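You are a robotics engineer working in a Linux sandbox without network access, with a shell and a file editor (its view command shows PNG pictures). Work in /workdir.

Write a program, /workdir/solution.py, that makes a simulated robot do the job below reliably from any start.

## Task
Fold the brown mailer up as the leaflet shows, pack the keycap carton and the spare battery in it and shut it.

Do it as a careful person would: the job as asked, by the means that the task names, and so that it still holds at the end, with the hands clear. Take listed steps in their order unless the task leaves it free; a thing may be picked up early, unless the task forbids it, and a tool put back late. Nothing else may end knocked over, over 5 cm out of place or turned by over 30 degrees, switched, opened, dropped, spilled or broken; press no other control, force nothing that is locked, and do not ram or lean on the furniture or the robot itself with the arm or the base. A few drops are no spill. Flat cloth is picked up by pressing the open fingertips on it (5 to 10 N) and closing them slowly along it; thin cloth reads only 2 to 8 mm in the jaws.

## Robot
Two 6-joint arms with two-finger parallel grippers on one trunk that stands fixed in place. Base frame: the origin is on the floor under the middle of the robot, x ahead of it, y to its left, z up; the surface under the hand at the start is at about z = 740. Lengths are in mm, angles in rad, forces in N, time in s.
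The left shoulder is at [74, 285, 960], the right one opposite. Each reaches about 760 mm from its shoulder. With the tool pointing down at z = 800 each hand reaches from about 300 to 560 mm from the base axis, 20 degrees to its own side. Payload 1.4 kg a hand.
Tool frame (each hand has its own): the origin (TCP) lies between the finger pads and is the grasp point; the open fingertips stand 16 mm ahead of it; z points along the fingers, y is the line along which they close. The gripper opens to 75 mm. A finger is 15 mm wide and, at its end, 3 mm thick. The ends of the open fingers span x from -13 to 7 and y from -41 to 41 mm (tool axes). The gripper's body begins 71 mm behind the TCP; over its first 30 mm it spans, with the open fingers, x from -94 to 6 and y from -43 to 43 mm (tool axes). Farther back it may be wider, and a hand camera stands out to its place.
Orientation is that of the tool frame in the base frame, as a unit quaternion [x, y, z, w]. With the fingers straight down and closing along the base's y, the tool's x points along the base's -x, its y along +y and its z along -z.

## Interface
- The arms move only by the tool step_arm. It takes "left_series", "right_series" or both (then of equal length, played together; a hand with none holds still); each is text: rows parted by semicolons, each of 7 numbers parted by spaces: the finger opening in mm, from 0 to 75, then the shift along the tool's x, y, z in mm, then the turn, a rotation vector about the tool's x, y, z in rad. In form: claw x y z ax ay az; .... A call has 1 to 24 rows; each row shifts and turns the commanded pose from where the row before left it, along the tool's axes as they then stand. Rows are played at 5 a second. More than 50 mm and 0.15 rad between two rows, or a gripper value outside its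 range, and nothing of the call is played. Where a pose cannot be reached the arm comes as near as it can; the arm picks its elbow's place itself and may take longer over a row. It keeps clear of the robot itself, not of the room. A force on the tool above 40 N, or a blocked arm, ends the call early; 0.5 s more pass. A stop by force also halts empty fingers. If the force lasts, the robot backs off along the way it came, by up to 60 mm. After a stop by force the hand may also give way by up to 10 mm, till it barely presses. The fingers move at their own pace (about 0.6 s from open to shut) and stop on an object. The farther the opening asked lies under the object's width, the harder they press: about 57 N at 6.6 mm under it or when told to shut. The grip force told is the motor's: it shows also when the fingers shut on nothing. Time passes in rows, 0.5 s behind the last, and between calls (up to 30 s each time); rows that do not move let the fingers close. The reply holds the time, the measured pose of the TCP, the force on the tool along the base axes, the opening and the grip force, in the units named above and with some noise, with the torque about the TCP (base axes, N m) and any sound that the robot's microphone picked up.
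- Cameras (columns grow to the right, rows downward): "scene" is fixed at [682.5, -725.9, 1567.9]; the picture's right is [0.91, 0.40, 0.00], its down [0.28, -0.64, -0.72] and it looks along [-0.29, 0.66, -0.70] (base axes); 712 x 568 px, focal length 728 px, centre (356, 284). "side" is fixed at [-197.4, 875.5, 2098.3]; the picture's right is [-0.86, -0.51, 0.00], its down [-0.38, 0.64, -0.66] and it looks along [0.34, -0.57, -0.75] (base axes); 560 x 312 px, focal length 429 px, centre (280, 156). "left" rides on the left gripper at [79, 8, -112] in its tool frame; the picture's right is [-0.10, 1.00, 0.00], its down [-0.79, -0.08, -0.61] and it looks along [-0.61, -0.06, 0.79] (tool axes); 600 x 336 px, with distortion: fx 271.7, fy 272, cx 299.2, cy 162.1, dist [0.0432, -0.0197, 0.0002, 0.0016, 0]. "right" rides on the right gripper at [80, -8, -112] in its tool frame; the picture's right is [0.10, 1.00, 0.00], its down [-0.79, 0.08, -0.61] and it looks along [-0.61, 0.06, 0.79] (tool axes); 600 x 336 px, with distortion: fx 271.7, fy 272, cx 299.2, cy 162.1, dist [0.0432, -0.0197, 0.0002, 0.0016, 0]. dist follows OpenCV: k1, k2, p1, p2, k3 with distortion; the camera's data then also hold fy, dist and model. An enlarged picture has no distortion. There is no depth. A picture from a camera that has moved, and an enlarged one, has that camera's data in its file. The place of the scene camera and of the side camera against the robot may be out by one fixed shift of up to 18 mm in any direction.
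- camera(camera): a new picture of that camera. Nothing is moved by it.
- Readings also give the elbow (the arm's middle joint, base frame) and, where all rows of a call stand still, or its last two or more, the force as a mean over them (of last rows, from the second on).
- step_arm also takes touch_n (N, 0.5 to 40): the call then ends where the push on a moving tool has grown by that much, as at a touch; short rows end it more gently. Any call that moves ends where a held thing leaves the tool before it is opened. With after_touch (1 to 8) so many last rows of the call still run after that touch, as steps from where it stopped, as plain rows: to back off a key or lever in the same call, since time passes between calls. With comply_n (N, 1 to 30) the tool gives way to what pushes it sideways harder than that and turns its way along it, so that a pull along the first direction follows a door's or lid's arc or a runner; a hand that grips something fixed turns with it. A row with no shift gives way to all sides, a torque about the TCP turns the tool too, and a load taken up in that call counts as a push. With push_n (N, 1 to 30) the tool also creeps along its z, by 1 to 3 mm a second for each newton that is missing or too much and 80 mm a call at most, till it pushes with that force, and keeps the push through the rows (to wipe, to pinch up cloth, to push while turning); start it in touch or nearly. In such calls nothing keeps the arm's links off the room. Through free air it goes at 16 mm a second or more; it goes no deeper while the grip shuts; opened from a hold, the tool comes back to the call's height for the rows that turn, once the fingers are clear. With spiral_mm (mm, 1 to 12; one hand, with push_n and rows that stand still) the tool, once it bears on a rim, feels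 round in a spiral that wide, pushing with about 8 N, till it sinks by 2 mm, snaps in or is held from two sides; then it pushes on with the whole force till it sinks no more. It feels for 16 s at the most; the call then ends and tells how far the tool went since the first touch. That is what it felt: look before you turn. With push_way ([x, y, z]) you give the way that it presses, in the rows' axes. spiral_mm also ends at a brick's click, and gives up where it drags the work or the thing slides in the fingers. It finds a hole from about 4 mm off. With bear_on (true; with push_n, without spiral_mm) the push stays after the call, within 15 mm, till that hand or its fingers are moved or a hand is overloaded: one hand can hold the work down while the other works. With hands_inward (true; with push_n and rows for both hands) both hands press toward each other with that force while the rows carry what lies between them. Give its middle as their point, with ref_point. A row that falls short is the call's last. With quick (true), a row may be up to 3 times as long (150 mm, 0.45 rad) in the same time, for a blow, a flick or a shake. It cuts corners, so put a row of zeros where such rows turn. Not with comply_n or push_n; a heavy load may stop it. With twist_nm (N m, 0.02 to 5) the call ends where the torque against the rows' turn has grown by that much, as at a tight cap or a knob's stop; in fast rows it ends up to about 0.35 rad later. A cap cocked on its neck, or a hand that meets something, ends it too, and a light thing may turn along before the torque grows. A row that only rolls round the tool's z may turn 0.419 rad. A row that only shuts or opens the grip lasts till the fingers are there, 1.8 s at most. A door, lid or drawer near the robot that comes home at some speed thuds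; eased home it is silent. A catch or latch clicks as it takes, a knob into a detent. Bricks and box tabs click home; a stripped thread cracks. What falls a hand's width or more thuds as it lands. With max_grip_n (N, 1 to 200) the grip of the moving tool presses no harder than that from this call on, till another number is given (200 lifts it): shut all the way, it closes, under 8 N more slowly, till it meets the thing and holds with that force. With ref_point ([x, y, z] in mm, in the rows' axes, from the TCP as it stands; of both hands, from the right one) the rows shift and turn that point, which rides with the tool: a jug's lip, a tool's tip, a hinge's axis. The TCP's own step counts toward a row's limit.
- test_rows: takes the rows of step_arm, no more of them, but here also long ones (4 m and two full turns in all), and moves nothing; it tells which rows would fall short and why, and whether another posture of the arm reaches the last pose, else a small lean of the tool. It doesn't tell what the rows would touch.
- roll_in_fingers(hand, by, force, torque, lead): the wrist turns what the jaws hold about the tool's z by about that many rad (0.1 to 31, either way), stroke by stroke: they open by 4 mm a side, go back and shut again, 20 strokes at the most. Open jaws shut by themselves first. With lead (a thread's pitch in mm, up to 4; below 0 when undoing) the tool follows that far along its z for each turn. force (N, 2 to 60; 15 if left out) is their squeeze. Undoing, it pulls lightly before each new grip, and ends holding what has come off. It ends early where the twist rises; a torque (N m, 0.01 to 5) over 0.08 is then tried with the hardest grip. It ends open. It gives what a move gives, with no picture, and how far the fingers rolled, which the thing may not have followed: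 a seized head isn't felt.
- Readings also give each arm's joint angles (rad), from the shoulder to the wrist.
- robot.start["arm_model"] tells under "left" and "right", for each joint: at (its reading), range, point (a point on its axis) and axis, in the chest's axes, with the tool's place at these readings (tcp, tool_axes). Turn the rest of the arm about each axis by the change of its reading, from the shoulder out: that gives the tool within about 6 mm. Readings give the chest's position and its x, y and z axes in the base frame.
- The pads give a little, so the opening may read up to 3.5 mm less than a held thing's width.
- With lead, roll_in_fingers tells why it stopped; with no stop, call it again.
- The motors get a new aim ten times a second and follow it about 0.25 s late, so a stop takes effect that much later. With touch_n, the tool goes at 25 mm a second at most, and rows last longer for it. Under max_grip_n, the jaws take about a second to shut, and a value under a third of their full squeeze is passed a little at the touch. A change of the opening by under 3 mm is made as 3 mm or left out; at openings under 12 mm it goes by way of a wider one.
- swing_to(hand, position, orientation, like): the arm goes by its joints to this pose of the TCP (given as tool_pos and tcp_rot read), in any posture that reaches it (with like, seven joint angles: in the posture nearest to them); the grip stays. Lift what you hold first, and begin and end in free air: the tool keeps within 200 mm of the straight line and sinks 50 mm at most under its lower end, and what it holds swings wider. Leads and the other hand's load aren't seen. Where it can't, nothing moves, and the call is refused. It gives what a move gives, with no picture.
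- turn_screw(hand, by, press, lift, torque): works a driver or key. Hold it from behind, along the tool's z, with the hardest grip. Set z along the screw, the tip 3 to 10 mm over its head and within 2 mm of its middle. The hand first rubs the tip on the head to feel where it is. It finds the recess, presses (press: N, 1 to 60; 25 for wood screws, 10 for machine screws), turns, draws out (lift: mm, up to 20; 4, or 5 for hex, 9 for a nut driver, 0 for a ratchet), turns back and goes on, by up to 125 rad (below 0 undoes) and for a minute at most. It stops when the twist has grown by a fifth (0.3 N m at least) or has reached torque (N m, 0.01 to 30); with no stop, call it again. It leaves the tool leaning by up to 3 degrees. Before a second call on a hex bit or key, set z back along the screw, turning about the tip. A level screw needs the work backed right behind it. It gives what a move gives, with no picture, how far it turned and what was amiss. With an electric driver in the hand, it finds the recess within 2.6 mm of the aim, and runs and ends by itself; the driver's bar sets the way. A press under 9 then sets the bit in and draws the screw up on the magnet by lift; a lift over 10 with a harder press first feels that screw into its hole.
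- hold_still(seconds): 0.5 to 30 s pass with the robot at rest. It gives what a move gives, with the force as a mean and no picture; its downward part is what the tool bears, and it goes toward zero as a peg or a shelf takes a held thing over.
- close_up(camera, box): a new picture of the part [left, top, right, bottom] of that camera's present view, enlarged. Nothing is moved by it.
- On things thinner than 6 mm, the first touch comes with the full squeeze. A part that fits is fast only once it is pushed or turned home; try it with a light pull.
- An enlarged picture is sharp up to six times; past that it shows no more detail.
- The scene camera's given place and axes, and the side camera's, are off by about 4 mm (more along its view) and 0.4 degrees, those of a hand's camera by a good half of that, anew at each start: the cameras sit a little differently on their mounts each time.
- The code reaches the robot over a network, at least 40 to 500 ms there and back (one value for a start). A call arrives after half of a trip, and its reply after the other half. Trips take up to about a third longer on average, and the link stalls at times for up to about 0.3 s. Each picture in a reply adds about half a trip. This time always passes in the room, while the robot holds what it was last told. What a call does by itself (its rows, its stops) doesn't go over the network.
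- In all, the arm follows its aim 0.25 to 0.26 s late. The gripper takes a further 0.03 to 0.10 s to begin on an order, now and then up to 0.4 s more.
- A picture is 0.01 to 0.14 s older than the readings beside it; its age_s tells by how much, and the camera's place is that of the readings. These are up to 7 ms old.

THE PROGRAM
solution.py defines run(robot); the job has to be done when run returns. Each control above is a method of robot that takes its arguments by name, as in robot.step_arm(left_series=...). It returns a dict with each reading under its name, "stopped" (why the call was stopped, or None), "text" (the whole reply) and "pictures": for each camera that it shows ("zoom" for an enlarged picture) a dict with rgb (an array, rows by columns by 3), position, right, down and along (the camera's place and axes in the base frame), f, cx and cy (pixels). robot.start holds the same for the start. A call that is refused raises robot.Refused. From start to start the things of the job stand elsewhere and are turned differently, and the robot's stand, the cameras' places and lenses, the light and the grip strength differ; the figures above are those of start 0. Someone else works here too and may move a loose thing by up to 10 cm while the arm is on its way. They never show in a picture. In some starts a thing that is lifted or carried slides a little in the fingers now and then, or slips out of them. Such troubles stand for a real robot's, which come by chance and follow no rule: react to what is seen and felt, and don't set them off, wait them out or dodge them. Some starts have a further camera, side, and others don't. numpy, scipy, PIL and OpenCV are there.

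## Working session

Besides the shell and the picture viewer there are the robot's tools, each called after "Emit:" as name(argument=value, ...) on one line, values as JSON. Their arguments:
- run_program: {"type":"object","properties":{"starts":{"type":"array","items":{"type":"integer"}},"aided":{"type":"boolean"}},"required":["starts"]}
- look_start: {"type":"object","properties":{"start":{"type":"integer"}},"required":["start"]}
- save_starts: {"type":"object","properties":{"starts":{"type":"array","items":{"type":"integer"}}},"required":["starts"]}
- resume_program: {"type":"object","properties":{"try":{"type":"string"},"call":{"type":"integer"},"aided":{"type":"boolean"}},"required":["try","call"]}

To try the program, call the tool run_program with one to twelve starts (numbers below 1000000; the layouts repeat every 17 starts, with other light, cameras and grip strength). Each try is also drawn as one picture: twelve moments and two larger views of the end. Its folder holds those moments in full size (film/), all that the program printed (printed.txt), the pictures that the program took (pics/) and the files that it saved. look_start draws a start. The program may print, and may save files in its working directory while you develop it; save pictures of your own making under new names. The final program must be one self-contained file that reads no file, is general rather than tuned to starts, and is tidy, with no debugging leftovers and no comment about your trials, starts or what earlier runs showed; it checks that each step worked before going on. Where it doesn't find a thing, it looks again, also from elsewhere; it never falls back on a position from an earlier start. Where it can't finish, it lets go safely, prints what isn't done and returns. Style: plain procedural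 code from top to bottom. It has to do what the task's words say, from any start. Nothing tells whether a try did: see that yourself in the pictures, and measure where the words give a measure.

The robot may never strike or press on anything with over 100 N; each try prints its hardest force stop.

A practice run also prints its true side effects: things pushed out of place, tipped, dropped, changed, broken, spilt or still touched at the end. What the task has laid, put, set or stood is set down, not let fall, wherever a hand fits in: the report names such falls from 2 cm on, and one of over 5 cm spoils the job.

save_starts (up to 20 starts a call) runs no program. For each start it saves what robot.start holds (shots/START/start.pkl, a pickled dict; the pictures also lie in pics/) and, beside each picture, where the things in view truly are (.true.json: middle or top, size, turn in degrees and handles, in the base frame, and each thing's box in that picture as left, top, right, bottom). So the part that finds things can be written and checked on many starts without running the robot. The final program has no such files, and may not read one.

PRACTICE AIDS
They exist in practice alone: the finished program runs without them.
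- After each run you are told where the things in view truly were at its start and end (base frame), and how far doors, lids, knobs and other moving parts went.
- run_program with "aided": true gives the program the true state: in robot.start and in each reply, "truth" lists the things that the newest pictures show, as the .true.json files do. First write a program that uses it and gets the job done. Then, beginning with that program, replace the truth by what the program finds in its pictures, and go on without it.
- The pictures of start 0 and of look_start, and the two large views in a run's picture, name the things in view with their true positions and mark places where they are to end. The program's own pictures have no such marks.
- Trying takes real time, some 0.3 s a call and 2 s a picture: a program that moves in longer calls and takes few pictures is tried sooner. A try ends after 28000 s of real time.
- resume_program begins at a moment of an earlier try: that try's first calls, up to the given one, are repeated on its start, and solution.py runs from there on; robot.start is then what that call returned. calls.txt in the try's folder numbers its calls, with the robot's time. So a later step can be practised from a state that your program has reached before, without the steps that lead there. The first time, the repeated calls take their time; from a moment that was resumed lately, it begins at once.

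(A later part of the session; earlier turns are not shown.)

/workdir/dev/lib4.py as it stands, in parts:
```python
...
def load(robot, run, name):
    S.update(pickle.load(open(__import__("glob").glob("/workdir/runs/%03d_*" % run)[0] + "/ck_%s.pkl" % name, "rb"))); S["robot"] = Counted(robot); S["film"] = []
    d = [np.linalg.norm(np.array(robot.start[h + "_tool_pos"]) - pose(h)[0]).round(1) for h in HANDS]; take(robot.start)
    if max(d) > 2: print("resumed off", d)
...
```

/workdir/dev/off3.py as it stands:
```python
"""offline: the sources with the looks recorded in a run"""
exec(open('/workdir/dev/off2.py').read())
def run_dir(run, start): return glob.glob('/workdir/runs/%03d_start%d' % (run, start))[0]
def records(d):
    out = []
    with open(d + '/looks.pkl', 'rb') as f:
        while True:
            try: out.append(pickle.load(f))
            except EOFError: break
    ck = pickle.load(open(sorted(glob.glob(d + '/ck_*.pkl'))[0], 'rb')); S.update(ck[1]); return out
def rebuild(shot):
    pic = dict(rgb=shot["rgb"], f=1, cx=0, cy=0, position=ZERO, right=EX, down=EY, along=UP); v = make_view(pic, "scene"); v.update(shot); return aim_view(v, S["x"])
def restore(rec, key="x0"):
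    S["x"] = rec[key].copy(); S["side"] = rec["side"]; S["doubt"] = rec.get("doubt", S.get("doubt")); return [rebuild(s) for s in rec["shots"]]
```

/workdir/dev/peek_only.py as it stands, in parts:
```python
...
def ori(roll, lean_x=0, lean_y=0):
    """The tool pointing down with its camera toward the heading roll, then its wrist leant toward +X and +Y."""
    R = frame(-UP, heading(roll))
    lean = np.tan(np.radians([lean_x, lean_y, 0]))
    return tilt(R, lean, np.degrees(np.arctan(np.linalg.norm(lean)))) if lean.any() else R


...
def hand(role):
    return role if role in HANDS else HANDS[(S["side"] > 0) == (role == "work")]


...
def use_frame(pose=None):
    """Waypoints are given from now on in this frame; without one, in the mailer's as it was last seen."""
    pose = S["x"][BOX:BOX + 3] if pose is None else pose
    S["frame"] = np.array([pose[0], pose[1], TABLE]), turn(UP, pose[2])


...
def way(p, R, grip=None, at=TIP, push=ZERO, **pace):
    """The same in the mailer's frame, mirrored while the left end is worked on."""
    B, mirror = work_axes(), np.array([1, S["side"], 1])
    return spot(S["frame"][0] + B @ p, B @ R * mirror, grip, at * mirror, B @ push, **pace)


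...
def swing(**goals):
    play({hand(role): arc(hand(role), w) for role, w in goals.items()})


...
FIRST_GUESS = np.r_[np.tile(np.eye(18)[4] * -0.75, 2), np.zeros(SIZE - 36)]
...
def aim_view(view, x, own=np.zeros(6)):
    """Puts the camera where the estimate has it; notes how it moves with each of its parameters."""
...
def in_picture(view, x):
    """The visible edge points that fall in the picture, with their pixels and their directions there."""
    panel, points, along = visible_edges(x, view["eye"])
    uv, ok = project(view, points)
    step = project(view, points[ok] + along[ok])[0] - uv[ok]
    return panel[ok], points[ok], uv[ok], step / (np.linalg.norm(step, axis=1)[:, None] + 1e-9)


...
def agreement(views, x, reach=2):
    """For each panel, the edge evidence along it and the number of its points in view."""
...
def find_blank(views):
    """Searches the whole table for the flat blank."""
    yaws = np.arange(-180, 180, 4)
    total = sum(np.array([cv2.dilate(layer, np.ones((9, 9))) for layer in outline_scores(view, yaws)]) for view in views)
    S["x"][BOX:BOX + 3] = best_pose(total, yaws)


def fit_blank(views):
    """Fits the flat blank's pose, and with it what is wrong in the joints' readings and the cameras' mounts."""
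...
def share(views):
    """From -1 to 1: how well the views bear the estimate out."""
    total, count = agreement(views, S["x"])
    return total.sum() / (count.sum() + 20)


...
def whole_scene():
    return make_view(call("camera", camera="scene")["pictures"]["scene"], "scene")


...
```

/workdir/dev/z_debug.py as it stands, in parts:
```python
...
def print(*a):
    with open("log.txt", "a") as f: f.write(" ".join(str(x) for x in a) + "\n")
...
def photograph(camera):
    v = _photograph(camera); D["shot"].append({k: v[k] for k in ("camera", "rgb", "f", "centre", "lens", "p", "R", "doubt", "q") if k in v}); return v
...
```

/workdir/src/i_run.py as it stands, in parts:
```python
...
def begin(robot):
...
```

```bash
cd /workdir && cat src/b_model.py src/c_see.py; ls runs/112_start118 runs/112_start118/pics | head -30; head -c 600 runs/112_start118/calls.txt
```

```text
# ---------------------------------------------------------------- the mailer's shape

def panel_outlines():
    """For each panel of the flat blank: its parent, a point on its crease, the way out from it and its outline."""
    def both_sides(half):
        return half + [(-x, y) for x, y in half[::-1]]

    panels = {
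        "floor": (None, None, None, both_sides([(86, -54), (88.3, -54), (88.3, 54), (86, 54)])),
        "front": ("floor", (0, -54), (0, -1),
                  both_sides([(0.1, -103.6), (5.5, -105), (9.3, -109), (10.8, -114.7), (85, -114.7), (85, -54)])),
        "back": ("floor", (0, 54), (0, 1), both_sides([(85, 54), (85, 115)])),
        "lid": ("back", (0, 115), (0, 1), both_sides([(76.7, 115), (76.7, 220)])),
        "tuck": ("lid", (0, 220), (0, 1), both_sides([(73, 220), (73, 252), (71.3, 261), (66.5, 268.5), (59, 273.5), (50, 275.3)]))}
    ear = [(85, 57), (131.8, 57), (135, 60.4), (135, 97), (109.8, 111.4), (85, 112.9)]
    wing = [(76.7, 118), (86, 119.5), (94, 123.5), (102, 130), (129, 162.3), (129, 195.2), (76.7, 213.8)]
    inner = [(156.1, -51.4), (215.3, -48.4), (215.3, -38), (218, -36), (218, -21), (215.3, -19)]
    for sign, end in ((1, "right "), (-1, "left ")):
        for name, parent, outline in (
                ("front ear", "front", [(x, -y) for x, y in ear[::-1]]), ("back ear", "back", ear), ("wing", "lid", wing),
                ("outer", "floor", [(88.3, -55.4), (149.3, -55.4), (149.3, 55.4), (88.3, 55.4)]),
                ("top", end + "outer", [(149.3, -51.6), (156.1, -51.6), (156.1, 51.6), (149.3, 51.6)]),
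                ("inner", end + "top", inner + [(x, -y) for x, y in inner[::-1]])):
            panels[end + name] = parent, (sign * outline[0][0], 0), (sign, 0), [(sign * x, y) for x, y in outline][::sign]
    return panels


PANELS = panel_outlines()
NAMES = list(PANELS)
SLOTS = [[(sx * x, sy * y) for x, y in ((79.6, 17.2), (84.3, 17.2), (84.3, 39.8), (79.6, 39.8))][::-sx * sy]
         for sx in (-1, 1) for sy in (-1, 1)]


def border_points(ring, step=4):
    """Points along an outline, with the outward direction at each."""
    ring, points = np.array(ring, float), []
    for a, b in zip(ring, np.roll(ring, -1, 0)):
        count = int(np.linalg.norm(b - a) / step)
        points += [[*(a + (b - a) * (i + 0.5) / count), *unit(b - a)[::-1] * [1, -1]] for i in range(count)]
    return np.array(points)


def rim_table():
    """Rows of panel number, x, y, outward x, y and whether it is the panel's own crease; and masks of the panels' faces."""
    rows, faces = [], np.zeros((len(NAMES), 420, 460), np.uint8)
    for i, (name, (parent, at, out, outline)) in enumerate(PANELS.items()):
        cv2.fillPoly(faces[i], [np.round((np.array(outline) + [230, 130]) * 8).astype(np.int32)], 1, shift=3)
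        for point in np.vstack([border_points(ring) for ring in [outline] + (SLOTS if parent is None else [])]):
            if not any(abs((point[:2] - c[1]) @ c[2]) < 0.3 for c in PANELS.values() if c[0] == name):
                rows.append([i, *point, parent is not None and abs((point[:2] - at) @ out) < 0.3])
    return np.array(rows), faces


def carried_by():
    """carried[i, j] is 1 where panel i turns with the crease of panel j."""
    carried = np.eye(len(NAMES))
    for i, name in enumerate(NAMES[1:], 1):
        carried[i] += carried[NAMES.index(PANELS[name][0])]
    return carried[:, 1:]


RIM, FACES = rim_table()
CARRIED = carried_by()


def folded(angles, R=np.eye(3), p=ZERO):
    """Each panel's turn and shift for these crease angles; the flat card's middle plane is at z = 1.5."""
    poses = {"floor": (R, p)}
    for name, (parent, at, out, _) in list(PANELS.items())[1:]:
        Q, crease, (R, p) = turn([out[1], -out[0], 0], angles.get(name, 0)), np.array([*at, 1.5]), poses[parent]
        poses[name] = R @ Q, R @ (crease - Q @ crease) + p
    return poses


# ---------------------------------------------------------------- seeing
# One vector S["x"] holds all that is estimated: for each arm six errors each of its foot, its joints' readings and
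# its camera's mount; six of the scene camera's mount; the mailer's x, y and yaw; and the angles of its creases.

SLOT = {"left": 0, "right": 18, "scene": 36}
BOX = 42
CREASE = {name: BOX + 3 + i for i, name in enumerate(NAMES[1:])}
SIZE = BOX + 3 + len(CREASE)
FIRST_GUESS = np.r_[np.tile(np.eye(18)[4] * -0.75, 2), np.zeros(SIZE - 36)]
FIRST_DOUBT = np.array(([2, 2, 2.5, 0.2, 0.3, 0.2, 0.6, 0.35, 0.35, 2, 2, 2] + [2] * 3 + [0.15] * 3) * 2 + [12] * 3 + [0.5] * 3)
BINS = 8


def make_view(picture, camera):
    """A picture's colours as logarithms, where it shows the dark hands, its edges, and the camera's mount."""
    logs = cv2.GaussianBlur(np.log(picture["rgb"].astype(np.float32) + 8), (0, 0), 0.7)
    colour = np.dstack([logs.mean(2), 6 * (logs[..., 0] - logs[..., 1]), 4 * (logs[..., 1] - logs[..., 2])])
    smooth = cv2.GaussianBlur(colour, (0, 0), 1.5)
    tint = smooth[..., 1] / 6 + smooth[..., 2] / 4
    dark = cv2.morphologyEx(((smooth[..., 0] < 4.45) & (tint < 0.36)).astype(np.uint8), cv2.MORPH_OPEN, np.ones((5, 5)))
    view = dict(camera=camera, rgb=picture["rgb"], colour=colour, tint=tint, dark=cv2.dilate(dark, np.ones((9, 9))) > 0,
                f=np.array([picture["f"], picture.get("fy", picture["f"])]), centre=np.array([picture["cx"], picture["cy"]]),
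                lens=picture.get("dist", [0] * 5), p=np.array(picture["position"], float), doubt=0.02,
                R=np.column_stack([picture[axis] for axis in ("right", "down", "along")]))
    if camera in HANDS:
        p, R = read_pose(camera)
        view.update(q=true_joints(camera) - offsets(camera), p=R.T @ (view["p"] - p), R=R.T @ view["R"],
                    doubt=0.08 + 0.04 * np.linalg.norm(S["push"][camera]))
    return aim_view(view, S["x"])


def twist(axis, point):
    return np.radians(np.hstack([cross(point, axis), axis]))


def aim_view(view, x, own=np.zeros(6)):
    """Puts the camera where the estimate has it; notes how it moves with each of its parameters."""
    k = SLOT[view["camera"]]
    mount, p, R, twists = x[k:k + 6] + own, ZERO, np.eye(3), []
    if view["camera"] in HANDS:
        p, R, points, axes = chain(view["camera"], view["q"] + np.radians(x[k + 6:k + 12] + own), x[k:k + 6])
        mount, twists = x[k + 12:k + 18], [np.eye(3, 6), twist(np.eye(3), points[0]), twist(axes, points)]
    view["eye"] = p + R @ (view["p"] + mount[:3])
    view["axes"] = R @ rot(np.radians(mount[3:])) @ view["R"]
    view["twists"] = np.vstack(twists + [R.T @ np.eye(3, 6), twist(R.T, view["eye"])])
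    return view


def project(view, points, hands=True):
    """Pixel positions, and whether they lie in the picture and, unless hands is false, clear of the dark hands."""
    d = (points - view["eye"]) @ view["axes"]
    ahead = d[..., 2] > 0.5 * np.linalg.norm(d, axis=-1)
    x, y = np.moveaxis(d[..., :2] / np.where(ahead, d[..., 2], 1e4)[..., None], -1, 0)
    k1, k2, p1, p2, k3 = view["lens"]
    r2 = x * x + y * y
    scale = 1 + r2 * (k1 + r2 * (k2 + r2 * k3)) + 2 * (p1 * y + p2 * x)
    uv = view["centre"] + view["f"] * np.stack([x * scale + p2 * r2, y * scale + p1 * r2], -1)
    inside = (uv > 3).all(-1) & (uv < np.array(view["dark"].shape[::-1]) - 3).all(-1)
    return uv, ahead & inside & ~(hands & view["dark"][pixel(view, uv)])


def pixel(view, uv):
    rows, columns = view["dark"].shape
    return np.clip(uv[..., 1], 0, rows - 1).astype(int), np.clip(uv[..., 0], 0, columns - 1).astype(int)


def sample(image, uv):
    flat = uv.reshape(-1, 2).astype(np.float32) - 0.5
    padded = np.vstack([flat, np.zeros((500 - len(flat) % 500, 2), np.float32)]).reshape(-1, 500, 2)
    values = cv2.remap(image, padded[..., 0], padded[..., 1], cv2.INTER_LINEAR, borderMode=cv2.BORDER_REPLICATE)
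    return values.reshape(-1, *image.shape[2:])[:len(flat)].reshape(uv.shape[:-1] + image.shape[2:])


def panel_poses(x):
    poses = folded({name: x[i] for name, i in CREASE.items()}, turn(UP, x[BOX + 2]), np.array([x[BOX], x[BOX + 1], TABLE]))
    return np.array([R for R, _ in poses.values()]), np.array([p for _, p in poses.values()])


def visible_edges(x, eye):
    """The cut edges and bent creases that can be seen from eye: their panels, points and directions."""
    Q, t = panel_poses(x)
    panel, crease = RIM[:, 0].astype(int), RIM[:, 5] > 0
    local_eye = np.einsum("pji,pj->pi", Q, eye - t) - 1.5 * UP
    flat, out = np.c_[RIM[:, 1:3], 0 * panel], np.c_[RIM[:, 3:5], 0 * panel]
    sight = local_eye[panel] - flat
    near, facing = np.sign(sight[:, 2:]) * UP, (sight * out).sum(1)
    bend = np.radians(x[BOX + 2 + panel]) * crease
    outside = (sight[:, 2] < 0) | (facing * np.sin(bend) > sight[:, 2] * np.cos(bend))
    corner = out * np.sin(bend / 2)[:, None] - UP * np.cos(bend / 2)[:, None]
    groups = [(~crease, near), (~crease & (facing > 0), -near), ((bend > 0.7) & outside, corner)]
    index = np.concatenate([np.flatnonzero(use) for use, _ in groups])
    panel, flat = panel[index], flat[index] + 1.5 * (UP + np.vstack([off[use] for use, off in groups]))
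    points = np.einsum("nij,nj->ni", Q[panel], flat) + t[panel]
    rays = (points - eye) @ Q
    part = -local_eye[:, 2:] / np.where(abs(rays[..., 2]) < 1e-6, 1e-6, rays[..., 2])
    hit = np.clip(local_eye[:, None, :2] + part[..., None] * rays[..., :2] + [230.5, 130.5], 0, [459, 419]).astype(int)
    before = (part > 0) & ((1 - part) * np.linalg.norm(points - eye, axis=1) > 4) & (abs(local_eye[:, 2:] + rays[..., 2]) > 1.6)
    seen = ~(before & (FACES[np.arange(len(Q))[:, None], hit[..., 1], hit[..., 0]] > 0)).any(0)
    walled_in = np.array(["ear" in name and x[CREASE[name.split()[0] + " inner"]] > 70 for name in NAMES])
    seen &= ~walled_in[panel] & (points[:, 2] > TABLE - 0.5)
    return panel[seen], points[seen], np.einsum("nij,nj->ni", Q[panel], cross(UP, out[index]))[seen]


def in_picture(view, x):
    """The visible edge points that fall in the picture, with their pixels and their directions there."""
    panel, points, along = visible_edges(x, view["eye"])
    uv, ok = project(view, points)
    step = project(view, points[ok] + along[ok])[0] - uv[ok]
    return panel[ok], points[ok], uv[ok], step / (np.linalg.norm(step, axis=1)[:, None] + 1e-9)


def edge_offsets(view, uv, along, width):
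    """How far across each of the model's edges the picture shows one, within about width pixels; and how surely."""
    offsets_tried = np.arange(-np.ceil(3 * width) - 1, np.ceil(3 * width) + 1.1, 0.5)
    probes = uv[:, None] + offsets_tried[:, None] * (along[:, ::-1] * [1, -1])[:, None]
    profile = sum(sample(view["colour"], probes + k * along[:, None]) for k in (-2, 0, 2)) / 3
    strength = np.linalg.norm(profile[:, 4:] - profile[:, :-4], axis=2) * ~view["dark"][pixel(view, probes[:, 2:-2])]
    strength = np.minimum(strength, 0.5) ** 2
    weight = (strength / (strength.max(1, keepdims=True) + 0.01)) ** 1.5 * np.exp(-0.5 * (offsets_tried[2:-2] / width) ** 2)
    total = weight.sum(1)
    return weight @ offsets_tried[2:-2] / (total + 1e-9), total / (total + 0.3)


def edge_rows(view, x, width, seen_at=None):
    """The edges' misses in pixels, their weights, and how they change with the estimate."""
    panel, points, uv, along = in_picture(view, x)
    across = along[:, ::-1] * [1, -1]
    if seen_at is None:
        miss, weight = edge_offsets(view, uv, along, width)
        weight = weight / np.sqrt(1 + (2 * miss / width) ** 2)
    else:
        miss, weight = ((project(view, carry(points, x[BOX:BOX + 3], seen_at))[0] - uv) * across).sum(1), np.ones(len(uv))
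    slope = np.stack([((project(view, points + 0.1 * e)[0] - uv) * across).sum(1) for e in np.eye(3)], 1) * 10
    wrench = np.hstack([slope, cross(points, slope)])
    Q, t = panel_poses(x)
    creases = [twist(Q[i] @ [out[1], -out[0], 0], Q[i] @ [*at, 1.5] + t[i])
               for i, (_, at, out, _) in list(enumerate(PANELS.values()))[1:]]
    J, k = np.zeros((len(uv), SIZE)), SLOT[view["camera"]]
    J[:, k:k + len(view["twists"])] = -wrench @ view["twists"].T
    J[:, BOX:BOX + 3] = np.c_[slope[:, :2], wrench @ twist(UP, t[0])]
    J[:, BOX + 3:] = wrench @ np.array(creases).T * CARRIED[panel]
    return J, miss, weight / max(width, 2) ** 2


def carry(points, old, new):
    """Points that ride along as the mailer goes from one pose to another."""
    return (points - [old[0], old[1], 0]) @ turn(UP, new[2] - old[2]).T + [new[0], new[1], 0]


def fit(views, doubt, widths=(3, 3, 2, 2, 1.5, 1.5, 1, 1, 1), learn=False):
    """Draws the estimate onto the pictures' edges; doubt is how far the mailer's pose and angles may be out."""
    count = SIZE + 6 * len(views)
    prior = np.diag(1 / np.r_[np.ones(BOX), doubt, np.repeat([view["doubt"] for view in views], 6)] ** 2)
    prior[:BOX, :BOX] = np.linalg.inv(S["doubt"])
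    first = np.r_[S["x"], np.zeros(count - SIZE)]
    x = first.copy()
    for width in widths:
        H, pull = prior.copy(), prior @ (first - x)
        for i, view in enumerate(views):
            own, k = slice(SIZE + 6 * i, SIZE + 6 * i + 6), SLOT[view["camera"]] + 6 * (view["camera"] in HANDS)
            rows, miss, weight = edge_rows(aim_view(view, x, x[own]), x, width, view.get("seen at") if width > 4 else None)
            J = np.hstack([rows, np.zeros((len(rows), count - SIZE))])
            J[:, own] = rows[:, k:k + 6]
            H += J.T @ (J * weight[:, None])
            pull += J.T @ (weight * miss)
        x += np.linalg.solve(H, pull)
    S["x"][BOX:] = x[BOX:SIZE]
    if learn:
        S["x"][:BOX], S["doubt"] = x[:BOX], np.linalg.inv(H)[:BOX, :BOX]


def evidence(view, reach):
    """For each direction, from -1 to 1 at each pixel: does an edge run that way within reach pixels?"""
    if reach not in view:
        smooth = cv2.GaussianBlur(view["colour"], (0, 0), 0.8)
        dx, dy = cv2.Sobel(smooth, -1, 1, 0) / 8, cv2.Sobel(smooth, -1, 0, 1) / 8
        xx, xy, yy = [cv2.GaussianBlur((a * b).sum(2) * ~view["dark"], (0, 0), 1.2) for a, b in ((dx, dx), (dx, dy), (dy, dy))]
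        maps = []
        for c, s in zip(*cos_sin(np.arange(BINS) * 360 / BINS)):
            lined_up = np.sqrt(np.maximum(float(c) * (yy - xx) - 2 * float(s) * xy - 0.6 * (xx + yy), 0) / 0.4)
            near = cv2.dilate(lined_up, cv2.getStructuringElement(cv2.MORPH_ELLIPSE, (2 * reach - 1,) * 2))
            maps.append(cv2.GaussianBlur(np.clip(np.log2(near / 0.025 + 1e-3), -1, 1), (0, 0), 0.5 * reach))
        view[reach] = np.array(maps)
    return view[reach]


def direction_bin(along):
    return np.round(np.arctan2(along[..., 1], along[..., 0]) / np.pi * BINS).astype(int) % BINS


def agreement(views, x, reach=2):
    """For each panel, the edge evidence along it and the number of its points in view."""
    total, count = np.zeros(len(NAMES)), np.zeros(len(NAMES))
    for view in views:
        panel, _, uv, along = in_picture(view, x)
        total += np.bincount(panel, evidence(view, reach)[(direction_bin(along), *pixel(view, uv))], len(NAMES))
        count += np.bincount(panel, minlength=len(NAMES))
    return total, count


def top_view(view, image, grid):
    uv, ok = project(view, grid)
    return sample(image, uv), ok


def table_grid(height, cell):
    x, y = np.meshgrid(np.arange(0, 900, cell), np.arange(-750, 750, cell), indexing="ij")
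    return np.dstack([x, y, np.full(x.shape, TABLE + height)])


def outline_scores(view, yaws, cell=4):
    """How well the flat blank's outline fits this picture, for each yaw and each place of its middle on the table."""
    colour, ok = top_view(view, cv2.GaussianBlur(view["colour"], (0, 0), 1), table_grid(2, cell))
    card = cv2.GaussianBlur(colour @ np.float32([-0.5, 1, -0.5]), (0, 0), 1)
    slope = np.dstack([cv2.Sobel(card, -1, 0, 1), cv2.Sobel(card, -1, 1, 0)]) / 8
    slope *= (cv2.erode(ok.astype(np.uint8), np.ones((3, 3))) / (np.linalg.norm(slope, axis=2) + 0.03))[..., None]
    blank, scores = np.pad(FACES.max(0), ((160, 0), (60, 60))).astype(np.float32), []
    blank = cv2.morphologyEx(blank, cv2.MORPH_CLOSE, np.ones((5, 5)))
    blank = cv2.resize(blank, None, fx=1 / cell, fy=1 / cell, interpolation=cv2.INTER_AREA).T
    for yaw in yaws:
        turned = cv2.warpAffine(blank, cv2.getRotationMatrix2D((len(blank) // 2,) * 2, float(yaw), 1), blank.shape)
        edges = [cv2.Sobel(turned, -1, 0, 1) / 8, cv2.Sobel(turned, -1, 1, 0) / 8]
        scores.append(sum(cv2.filter2D(slope[..., i], -1, edges[i], borderType=cv2.BORDER_CONSTANT) for i in (0, 1)))
    return np.array(scores)


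def best_pose(scores, yaws, cell=4):
    k, i, j = np.unravel_index(scores.argmax(), scores.shape)
    return np.array([i * cell, j * cell - 750, yaws[k]], float)


def find_blank(views):
    """Searches the whole table for the flat blank."""
    yaws = np.arange(-180, 180, 4)
    total = sum(np.array([cv2.dilate(layer, np.ones((9, 9))) for layer in outline_scores(view, yaws)]) for view in views)
    S["x"][BOX:BOX + 3] = best_pose(total, yaws)


def fit_blank(views):
    """Fits the flat blank's pose, and with it what is wrong in the joints' readings and the cameras' mounts."""
    pose, yaws = S["x"][BOX:BOX + 3], S["x"][BOX + 2] + np.arange(-10, 11, 2)
    nearby = np.linalg.norm(table_grid(0, 4)[..., :2] - pose[:2], axis=2) < 60
    for view in views:
        view["seen at"] = best_pose(outline_scores(aim_view(view, S["x"]), yaws) * nearby, yaws)
    fit(views, np.r_[50, 50, 10, np.full(len(CREASE), 0.1)], (5, 4, 4, 4, 3, 3, 3, 2, 2, 1.5, 1.5, 1, 1, 1), learn=True)


runs/112_start118:
calls.txt
ck_0.pkl
film
film.png
log.txt
looks.pkl
pics
printed.txt
solution.py

runs/112_start118/pics:
000_left.json
000_left.png
000_right.json
000_right.png
000_scene.json
000_scene.png
000_side.json
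000_side.png
002_left.json
002_left.png
003_right.json
003_right.png
004_scene.json
004_scene.png
006_left.json
006_left.png
007_right.json
007_right.png
1 3.4 s step_arm
2 4.0 s camera
3 4.8 s camera
4 5.5 s camera
5 9.6 s step_arm
6 10.2 s camera
7 10.9 s camera
8 13.3 s step_arm
9 13.8 s camera
10 14.6 s camera
11 18.5 s step_arm
12 19.0 s camera
13 19.6 s camera
14 20.4 s camera
15 23.0 s step_arm
16 23.5 s camera
17 24.2 s camera
18 27.0 s step_arm
19 27.5 s camera
20 28.2 s camera
21 31.2 s step_arm
22 31.6 s camera
23 32.4 s camera
24 36.9 s step_arm
25 37.4 s camera
26 38.2 s camera
27 49.7 s step_arm
28 50.3 s camera
29 51.0 s camera
30 51.6 s camera
31 55.5 s step_arm
32 56.0 s camera
33 56.6 s camera
34 58.8 s step_arm
35 59.3 s came
```

View /workdir/runs/112_start118/film.png

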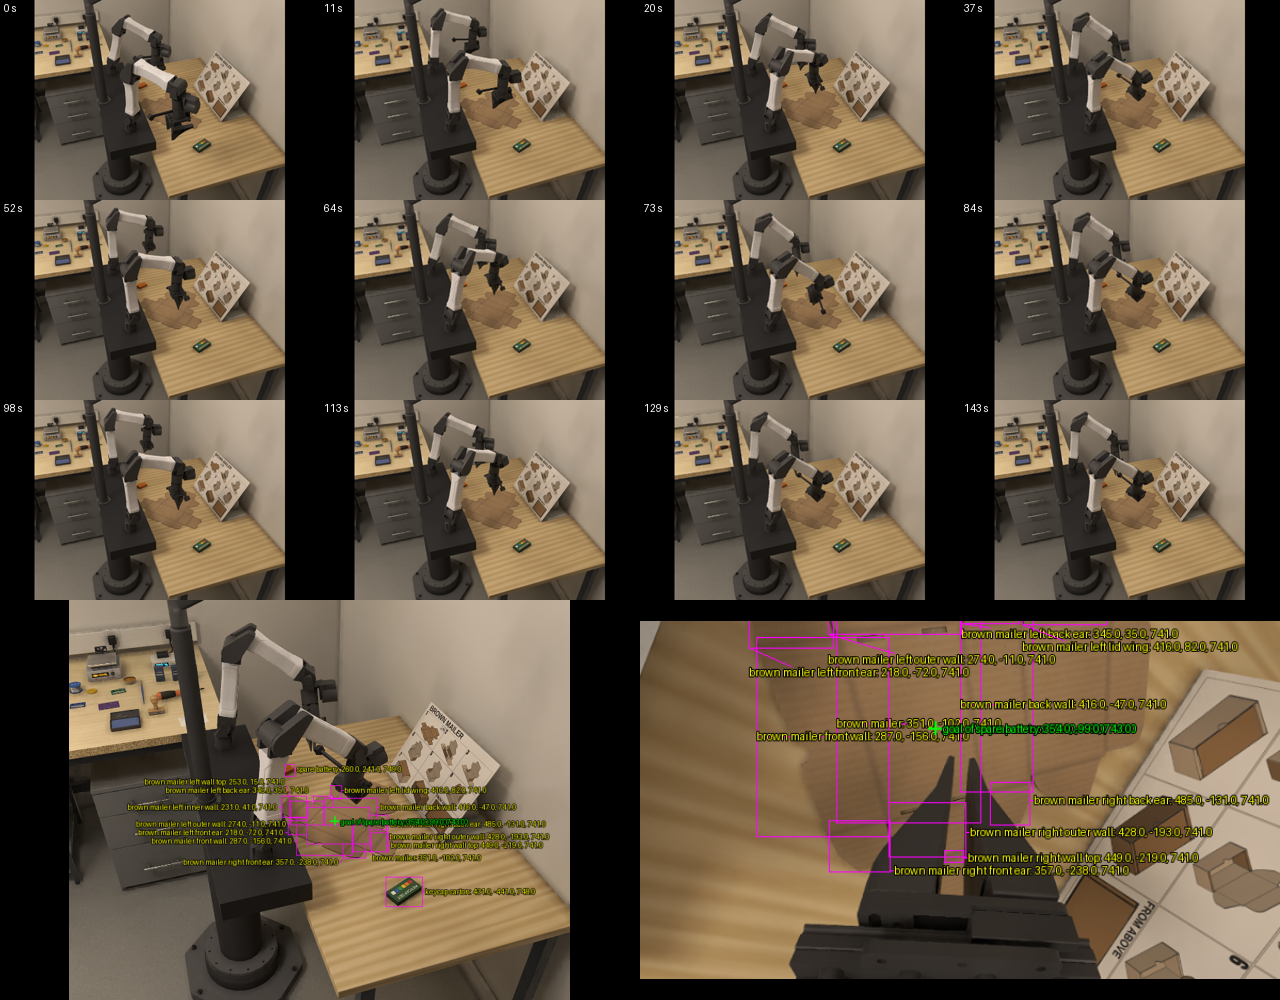

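```bash
cd /workdir && cat runs/112_start118/pics/002_left.json | head -c 900; echo; grep -l "pics/" dev/*.py | tr '\n' ' '; echo; python3 - <<'EOF'
import pickle
key,state,d=pickle.load(open('runs/112_start118/ck_0.pkl','rb'))
print(state.keys())
EOF
cat dev/v.py | head -30
```

```text
{"position": [339.0, 410.2, 1078.1], "right": [0.9959, -0.0906, 0.0042], "down": [-0.0745, -0.7914, 0.6068], "along": [-0.0517, -0.6046, -0.7949], "f": 271.7, "cx": 299.2, "cy": 162.1, "fy": 272.0, "dist": [0.0432, -0.0197, 0.0002, 0.0016, 0], "model": "radial", "age_s": 0.043}
dev/a17.py dev/a18.py dev/a2.py dev/a3.py dev/a6.py dev/a7.py dev/off2.py dev/pv.py dev/show.py dev/t20.py 
dict_keys(['read', 'arm', 'x', 'clicks', 'locked', 'ranges', 'side', 'trail', 'place', 'carrying', 'adrift', 'q', 'aim', 'sent', 'slide', 'trim', 'push', 'command', 'grip', 'scene'])
"""v.py run start index... : the pictures of those records, with the estimate drawn in if an index ends with +"""
exec(open('/workdir/dev/off3.py').read())
ims = []; R = None; a = sys.argv[1:]; run = int(a.pop(0))
for t in a:
    if t.endswith(":"): R = records(run_dir(run, int(t[:-1]))); continue
    t, _, pick = t.partition("/"); rec = R[int(t.rstrip("+"))]; V = restore(rec, "x")
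    if pick: V = [V[int(c)] for c in pick]
    for v in V[-3:]:
        im = draw(v) if t.endswith("+") else np.ascontiguousarray(v["rgb"][:, :, ::-1]); cv2.putText(im, "%s %s" % (t, rec["tag"]), (5, 20), 0, .6, (0, 255, 255), 2); ims.append(im)
n = len(ims); montage(ims, 1 if n == 1 else 2 if n <= 4 else 3, 700 if n <= 2 else 600 if n <= 4 else 480)
```

```bash
cd /workdir && cat > dev/replay.py <<'EOF'
"""replays a run's survey from its saved pictures: from replay import *"""
import sys, glob, json, pickle, os, numpy as np, cv2
sys.path.insert(0, '/workdir')
np.set_printoptions(precision=2, suppress=True, linewidth=220)
import types
s = types.ModuleType('s'); exec(''.join(open(f).read() for f in sorted(glob.glob('/workdir/src/*.py'))), s.__dict__)
from scipy.spatial.transform import Rotation
class Done(Exception): pass
class Fake:
    class Refused(Exception): pass
    def __init__(self, d):
        self.d = d; self.files = [f for f in sorted(glob.glob(d + '/pics/*.json')) if not f.endswith('.true.json') and not os.path.basename(f).startswith('000')]
        self.start = pickle.load(open(d + '/ck_0.pkl', 'rb'))[1]['read']; self.mount = {}
        for h in s.HANDS:
            pic = self.start['pictures'][h]; p = np.array(self.start[h + '_tool_pos']); R = Rotation.from_quat(self.start[h + '_tcp_rot']).as_matrix()
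            self.mount[h] = R.T @ (pic['position'] - p), R.T @ np.column_stack([pic[a] for a in ('right', 'down', 'along')])
    def step_arm(self, **k): return dict(stopped=None, text='')
    def camera(self, camera):
        f = self.files.pop(0); assert camera in f, (camera, f)
        pic = json.load(open(f)); pic['rgb'] = cv2.imread(f[:-4] + 'png')[:, :, ::-1].copy(); r = dict(pictures={camera: pic})
        if camera in s.HANDS:
            R = np.column_stack([pic[a] for a in ('right', 'down', 'along')]) @ self.mount[camera][1].T; u, _, v = np.linalg.svd(R); R = u @ v
            q = np.zeros(7); q[s.JOINTS] = s.S['sent'][camera]
            r.update({camera + '_tool_pos': pic['position'] - R @ self.mount[camera][0], camera + '_tcp_rot': Rotation.from_matrix(R).as_quat(), camera + '_joint angles': q})
        return r
def survey_views(d, rounds=1):
    s.S.clear(); s.begin(Fake(d)); out = []
    for _ in range(rounds):
        views = []; s.use_frame([370, 0, -90])
        for i, (p, lean) in enumerate(s.SURVEY):
            goals = {}
            for s.S['side'] in (-1, 1): goals[s.hand('work')] = s.way(p, s.ori(*lean), 0)
            s.swing(**goals); views += [s.photograph(h) for h in s.HANDS]
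            if i in (0, 3): views.append(s.whole_scene())
        out.append(views)
    return out
def draw(v):
    im = np.ascontiguousarray(v['rgb'][:, :, ::-1])
    for u in s.in_picture(v, s.S['x'])[2]: cv2.circle(im, (int(u[0]), int(u[1])), 1, (0, 255, 0), -1)
    return im
def montage(ims, cols, w, path='/workdir/pics/v.png'):
    ims = [cv2.resize(i, (w, int(w * .56))) for i in ims]; ims += [ims[0] * 0] * (-len(ims) % cols)
    cv2.imwrite(path, np.vstack([np.hstack(ims[i:i + cols]) for i in range(0, len(ims), cols)]))
EOF
cat > /tmp/t.py <<'EOF'
sys=__import__('sys'); sys.path.insert(0,'/workdir/dev')
from replay import *
S=s.S
for views in survey_views('runs/112_start118',2):
    S["x"], S["doubt"] = s.FIRST_GUESS.copy(), np.diag(s.FIRST_DOUBT ** 2)
    s.find_blank([s.aim_view(v,S['x']) for v in views][2:7]); print('found',S['x'][42:45])
    s.fit_blank(views); print(S['x'][42:45], S['x'][6:12], S['x'][24:30])
    print(np.array([s.share([v]) for v in views]), [int(s.agreement([v],S['x'])[1].sum()) for v in views])
    print(np.array([v['seen at'] for v in views]).round().T)
montage([draw(v) for v in views[:12]],3,480)
EOF
python3 -W ignore /tmp/t.py
```

```text
found [ 344. -110.  -48.]
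[ 358.44 -105.46  -48.9 ] [-0.31  0.54  0.63 -2.93 -2.94  1.2 ] [ 0.67 -0.3   0.09 -4.68 -0.08  2.17]
[-0.71  0.6   0.48 -0.38  0.73 -0.89  0.69 -0.85  0.53  0.38 -0.9   0.33 -0.78  0.71 -0.78  0.69 -0.93  0.69] [544, 595, 669, 413, 502, 553, 454, 683, 407, 727, 599, 397, 696, 431, 693, 381, 280, 249]
[[ 312.  312.  364.  340.  312.  400.  328.  332.  324.  364.  344.  328.  292.  324.  392.  336.  356.  328.]
 [-146. -106. -106. -102. -106.  -90. -122. -162. -122. -106. -166. -126.  -82. -118. -118. -138.  -54. -106.]
 [ -50.  -50.  -50.  -50.  -48.  -40.  -46.  -58.  -50.  -50.  -58.  -50.  -38.  -52.  -38.  -46.  -56.  -48.]]
found [ 344. -106.  -48.]
[ 360.35 -102.42  -49.41] [-2.08  1.11  0.21 -6.32 -3.73 -2.96] [ 0.24 -0.26  0.05 -4.59 -0.08  2.2 ]
[-0.81  0.58  0.43 -0.46  0.74 -0.96  0.67 -0.82  0.51  0.39 -0.9   0.41 -0.84  0.67 -0.43  0.71 -0.8   0.67] [623, 555, 689, 468, 551, 584, 482, 715, 443, 739, 634, 362, 751, 440, 672, 467, 297, 266]
[[ 312.  312.  364.  336.  316.  392.  328.  324.  316.  364.  296.  320.  312.  324.  392.  336.  324.  328.]
 [ -86. -106. -106. -102. -102.  -82. -118. -142. -130. -110. -114. -122. -154. -114. -106. -134.  -70. -106.]
 [ -58.  -50.  -50.  -52.  -48.  -38.  -48.  -58.  -54.  -50.  -38.  -52.  -42.  -52.  -38.  -48.  -38.  -48.]]
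```

```bash
cd /workdir && cat >> /tmp/t.py <<'EOF'
L=[views[i] for i in (0,3,7)]+[views[1]]
ims=[]
for v in L:
    card=cv2.GaussianBlur(v['colour']@np.float32([-0.5,1,-0.5]),(0,0),1); card=np.clip((card-np.median(card))*200+128,0,255).astype(np.uint8)
    ims+=[draw(v), np.dstack([card]*3)*(~v['dark'])[...,None].astype(np.uint8)]
montage(ims,2,560)
EOF
python3 -W ignore /tmp/t.py >/dev/null
```

```text
(no output)
```

View /workdir/pics/v.png

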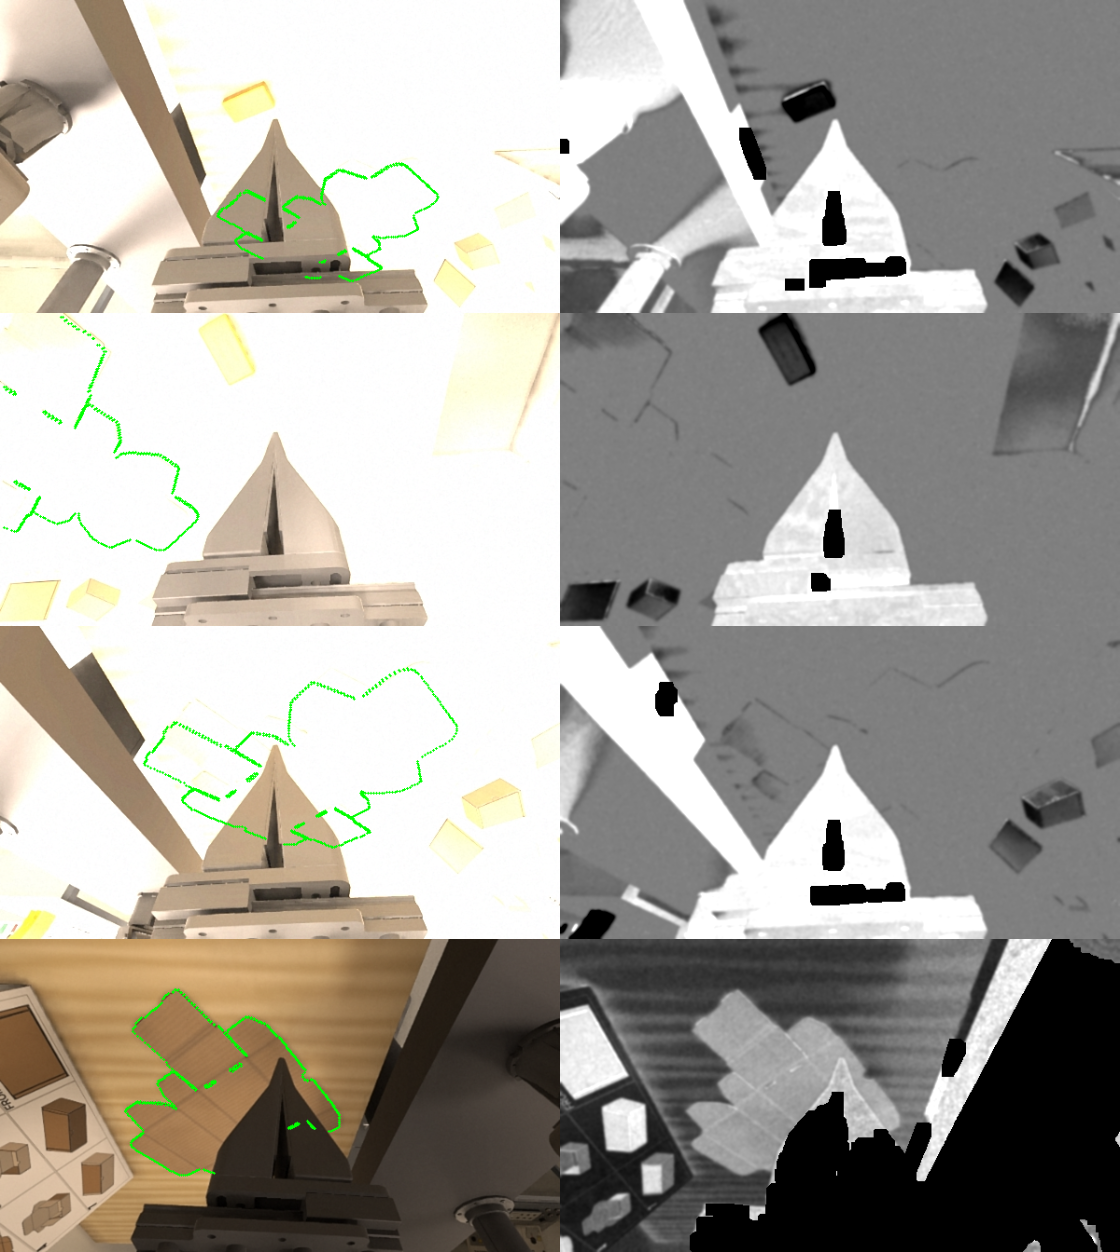

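```bash
cd /workdir && cat > /tmp/t.py <<'EOF'
import glob,cv2,numpy as np,os,re
def st(f):
    im=cv2.imread(f); return int(np.median(im.mean(2))), int(100*(im.min(2)>245).mean()), int(np.median(im[270:320,250:350].mean(2)))
print([st(f) for f in sorted(glob.glob('runs/112_start118/pics/*left.png'))])
seen={}
for d in sorted(glob.glob('runs/*_start*')):
    n=int(d.split('start')[1])
    f=sorted(glob.glob(d+'/pics/002_left.png')); 
    if f and os.path.exists(d+'/pics/003_right.png') and os.path.exists(d+'/pics/004_scene.png'): seen[n]=d
for n,d in sorted(seen.items(),key=lambda k:(k[0]%17,k[0])):
    print(n%17,n,'L',st(d+'/pics/000_left.png'),st(d+'/pics/002_left.png'),'R',st(d+'/pics/000_right.png'),st(d+'/pics/003_right.png'))
ims=[cv2.resize(cv2.imread(seen[n]+'/pics/000_left.png'),(400,224)) for n in (118,33,117)]
cv2.imwrite('pics/v.png',np.hstack(ims))
EOF
python3 /tmp/t.py
```

```text
[(254, 71, 197), (253, 60, 127), (254, 75, 167), (254, 78, 149), (253, 63, 120), (253, 62, 106), (254, 66, 102), (254, 67, 129), (254, 78, 191), (253, 57, 127), (254, 72, 168), (254, 80, 167), (254, 64, 130), (254, 63, 113), (254, 65, 104), (253, 63, 128), (254, 79, 196), (253, 55, 130), (254, 74, 176), (254, 76, 162), (253, 60, 128), (253, 62, 114), (253, 62, 101), (254, 64, 135), (254, 76, 199), (254, 76, 212)]
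0 0 L (129, 0, 53) (102, 0, 33) R (147, 0, 56) (99, 0, 32)
0 34 L (119, 0, 47) (111, 0, 30) R (107, 0, 34) (77, 0, 29)
0 102 L (110, 0, 48) (103, 0, 34) R (113, 0, 38) (92, 0, 34)
0 119 L (119, 0, 43) (109, 0, 28) R (119, 0, 33) (95, 0, 28)
1 1 L (103, 0, 42) (86, 0, 18) R (110, 0, 47) (79, 0, 30)
1 18 L (135, 0, 48) (113, 0, 29) R (144, 0, 53) (98, 0, 37)
1 35 L (96, 0, 36) (84, 0, 17) R (122, 0, 37) (84, 0, 34)
1 103 L (115, 0, 38) (113, 0, 27) R (109, 0, 46) (97, 0, 35)
1 120 L (93, 0, 35) (76, 0, 15) R (93, 0, 34) (58, 0, 21)
2 2 L (128, 0, 50) (107, 0, 27) R (130, 0, 37) (94, 0, 27)
2 19 L (109, 0, 40) (87, 0, 32) R (132, 0, 46) (99, 0, 30)
2 36 L (109, 0, 42) (98, 0, 31) R (131, 0, 42) (103, 0, 38)
2 104 L (109, 0, 39) (105, 0, 22) R (134, 0, 36) (103, 0, 33)
2 121 L (117, 0, 49) (116, 0, 33) R (152, 0, 57) (120, 0, 37)
3 20 L (149, 0, 58) (112, 0, 29) R (159, 0, 52) (111, 0, 43)
3 37 L (115, 0, 46) (91, 0, 24) R (131, 0, 47) (87, 0, 35)
3 105 L (120, 0, 51) (100, 0, 29) R (130, 0, 47) (98, 0, 42)
3 122 L (133, 0, 53) (122, 0, 37) R (124, 0, 36) (95, 0, 33)
4 4 L (97, 0, 37) (74, 0, 18) R (99, 0, 37) (87, 0, 28)
4 21 L (136, 0, 38) (115, 0, 20) R (129, 0, 38) (84, 0, 27)
4 38 L (137, 0, 47) (102, 0, 31) R (102, 0, 38) (95, 0, 31)
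4 106 L (98, 0, 37) (105, 0, 21) R (148, 0, 49) (110, 0, 37)
4 123 L (108, 0, 32) (73, 0, 21) R (106, 0, 37) (65, 0, 19)
5 5 L (92, 0, 41) (75, 0, 25) R (120, 0, 37) (73, 0, 24)
5 22 L (107, 0, 57) (98, 0, 36) R (133, 0, 41) (91, 0, 30)
5 39 L (122, 0, 57) (129, 0, 45) R (121, 0, 50) (102, 0, 39)
5 107 L (102, 0, 40) (97, 0, 22) R (105, 0, 28) (73, 0, 24)
5 124 L (83, 0, 37) (89, 0, 25) R (115, 0, 35) (79, 0, 29)
6 23 L (155, 0, 51) (100, 0, 25) R (110, 0, 41) (78, 0, 26)
6 40 L (113, 0, 37) (76, 0, 25) R (116, 0, 47) (73, 0, 30)
6 108 L (110, 0, 34) (78, 0, 22) R (118, 0, 45) (92, 0, 35)
6 125 L (143, 0, 58) (107, 0, 38) R (138, 0, 54) (100, 0, 41)
7 7 L (126, 0, 40) (112, 0, 27) R (134, 0, 41) (105, 0, 28)
7 24 L (128, 0, 43) (108, 0, 28) R (118, 0, 45) (84, 0, 27)
7 41 L (141, 0, 48) (116, 0, 34) R (123, 0, 47) (90, 0, 31)
7 109 L (113, 0, 32) (107, 0, 21) R (127, 0, 42) (83, 0, 30)
8 25 L (137, 0, 46) (113, 0, 28) R (135, 0, 50) (103, 0, 32)
8 42 L (128, 0, 37) (98, 0, 27) R (83, 0, 22) (58, 0, 16)
8 110 L (107, 0, 38) (90, 0, 24) R (103, 0, 44) (85, 0, 25)
9 9 L (108, 0, 39) (75, 0, 24) R (131, 0, 43) (99, 0, 35)
9 26 L (113, 0, 40) (100, 0, 32) R (136, 0, 44) (111, 0, 38)
9 43 L (130, 0, 45) (123, 0, 31) R (152, 0, 44) (108, 0, 31)
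9 111 L (104, 0, 38) (93, 0, 32) R (128, 0, 36) (99, 0, 36)
10 10 L (107, 0, 36) (95, 0, 25) R (76, 0, 45) (60, 0, 48)
10 27 L (115, 0, 37) (99, 0, 35) R (103, 0, 53) (61, 0, 46)
10 112 L (94, 0, 28) (91, 0, 25) R (89, 0, 45) (55, 0, 44)
11 11 L (107, 0, 36) (100, 0, 24) R (127, 0, 35) (112, 0, 35)
11 28 L (111, 0, 42) (103, 0, 19) R (122, 0, 33) (94, 0, 28)
11 113 L (100, 0, 40) (95, 0, 20) R (107, 0, 32) (95, 0, 30)
12 12 L (111, 0, 36) (71, 0, 27) R (80, 0, 45) (75, 0, 23)
12 29 L (109, 0, 41) (90, 0, 28) R (95, 0, 41) (91, 0, 32)
12 114 L (127, 0, 49) (110, 0, 32) R (119, 0, 54) (100, 0, 37)
13 13 L (135, 0, 43) (89, 0, 32) R (92, 0, 29) (55, 0, 19)
13 30 L (120, 0, 47) (88, 0, 31) R (129, 0, 54) (85, 0, 34)
13 115 L (98, 0, 37) (75, 0, 18) R (84, 0, 34) (78, 0, 21)
14 14 L (122, 0, 47) (116, 0, 28) R (143, 0, 43) (107, 0, 37)
14 31 L (113, 0, 43) (99, 0, 25) R (112, 0, 46) (100, 0, 31)
14 116 L (125, 0, 45) (103, 0, 29) R (133, 0, 38) (106, 0, 34)
15 15 L (115, 0, 43) (108, 0, 27) R (116, 0, 36) (88, 0, 29)
15 32 L (115, 0, 35) (104, 0, 22) R (110, 0, 33) (81, 0, 21)
15 117 L (107, 0, 41) (97, 0, 22) R (109, 0, 38) (79, 0, 29)
16 33 L (128, 0, 42) (109, 0, 25) R (107, 0, 37) (87, 0, 32)
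16 118 L (254, 71, 197) (253, 60, 127) R (116, 0, 48) (99, 0, 32)
```

View /workdir/pics/v.png

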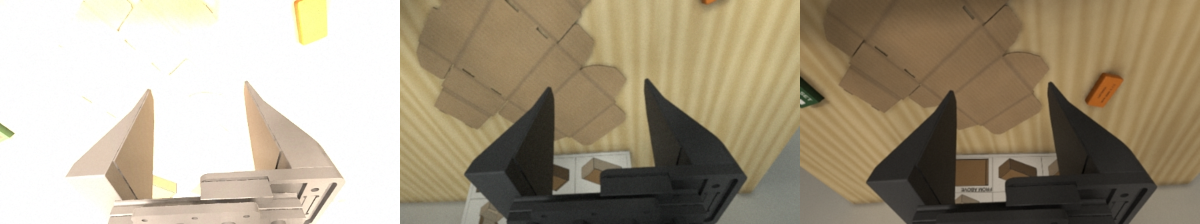

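Emit:
save_starts(starts=[118,500,501,502,503,504,505,506,507,508,509,510,511,512,513,514,515,516,517,518])

```text
shots/118: start.pkl, pics/000_scene.true.json, pics/000_right.true.json, pics/000_left.true.json, pics/000_side.true.json
shots/500: start.pkl, pics/000_scene.true.json, pics/000_right.true.json, pics/000_left.true.json, pics/000_side.true.json
shots/501: start.pkl, pics/000_scene.true.json, pics/000_right.true.json, pics/000_left.true.json, pics/000_side.true.json
shots/502: start.pkl, pics/000_scene.true.json, pics/000_right.true.json, pics/000_left.true.json, pics/000_side.true.json
shots/503: start.pkl, pics/000_scene.true.json, pics/000_right.true.json, pics/000_left.true.json, pics/000_side.true.json
shots/504: start.pkl, pics/000_scene.true.json, pics/000_right.true.json, pics/000_left.true.json, pics/000_side.true.json
shots/505: start.pkl, pics/000_scene.true.json, pics/000_right.true.json, pics/000_left.true.json, pics/000_side.true.json
shots/506: start.pkl, pics/000_scene.true.json, pics/000_right.true.json, pics/000_left.true.json, pics/000_side.true.json
shots/507: start.pkl, pics/000_scene.true.json, pics/000_right.true.json, pics/000_left.true.json, pics/000_side.true.json
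shots/508: start.pkl, pics/000_scene.true.json, pics/000_right.true.json, pics/000_left.true.json, pics/000_side.true.json
shots/509: start.pkl, pics/000_scene.true.json, pics/000_right.true.json, pics/000_left.true.json, pics/000_side.true.json
shots/510: start.pkl, pics/000_scene.true.json, pics/000_right.true.json, pics/000_left.true.json, pics/000_side.true.json
shots/511: start.pkl, pics/000_scene.true.json, pics/000_right.true.json, pics/000_left.true.json, pics/000_side.true.json
shots/512: start.pkl, pics/000_scene.true.json, pics/000_right.true.json, pics/000_left.true.json, pics/000_side.true.json
shots/513: start.pkl, pics/000_scene.true.json, pics/000_right.true.json, pics/000_left.true.json, pics/000_side.true.json
shots/514: start.pkl, pics/000_scene.true.json, pics/000_right.true.json, pics/000_left.true.json, pics/000_side.true.json
shots/515: start.pkl, pics/000_scene.true.json, pics/000_right.true.json, pics/000_left.true.json, pics/000_side.true.json
shots/516: start.pkl, pics/000_scene.true.json, pics/000_right.true.json, pics/000_left.true.json, pics/000_side.true.json
shots/517: start.pkl, pics/000_scene.true.json, pics/000_right.true.json, pics/000_left.true.json, pics/000_side.true.json
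shots/518: start.pkl, pics/000_scene.true.json, pics/000_right.true.json, pics/000_left.true.json, pics/000_side.true.json
```

```bash
cd /workdir; ls shots | tr '\n' ' '; cat > dev/expo.py <<'EOF'
import glob,cv2,numpy as np,os
n=0
for d in sorted(glob.glob('/workdir/shots/*')):
    r={os.path.basename(f)[4:-4]:int(np.median(cv2.imread(f).mean(2))) for f in glob.glob(d+'/pics/000_*.png')}; n+=1
    if max(r.values())>175 or min(r.values())<60 or d.endswith('/118'): print(d,r)
print(n)
EOF
python3 dev/expo.py
```

```text
0 1 10 11 118 12 13 14 15 16 2 3 4 5 500 501 502 503 504 505 506 507 508 509 510 511 512 513 514 515 516 517 518 6 7 8 9 /workdir/shots/118 {'scene': 116, 'left': 254, 'right': 116, 'side': 109}
/workdir/shots/2 {'scene': 177, 'left': 128, 'right': 130, 'side': 158}
/workdir/shots/505 {'scene': 153, 'left': 147, 'right': 107, 'side': 193}
37
```

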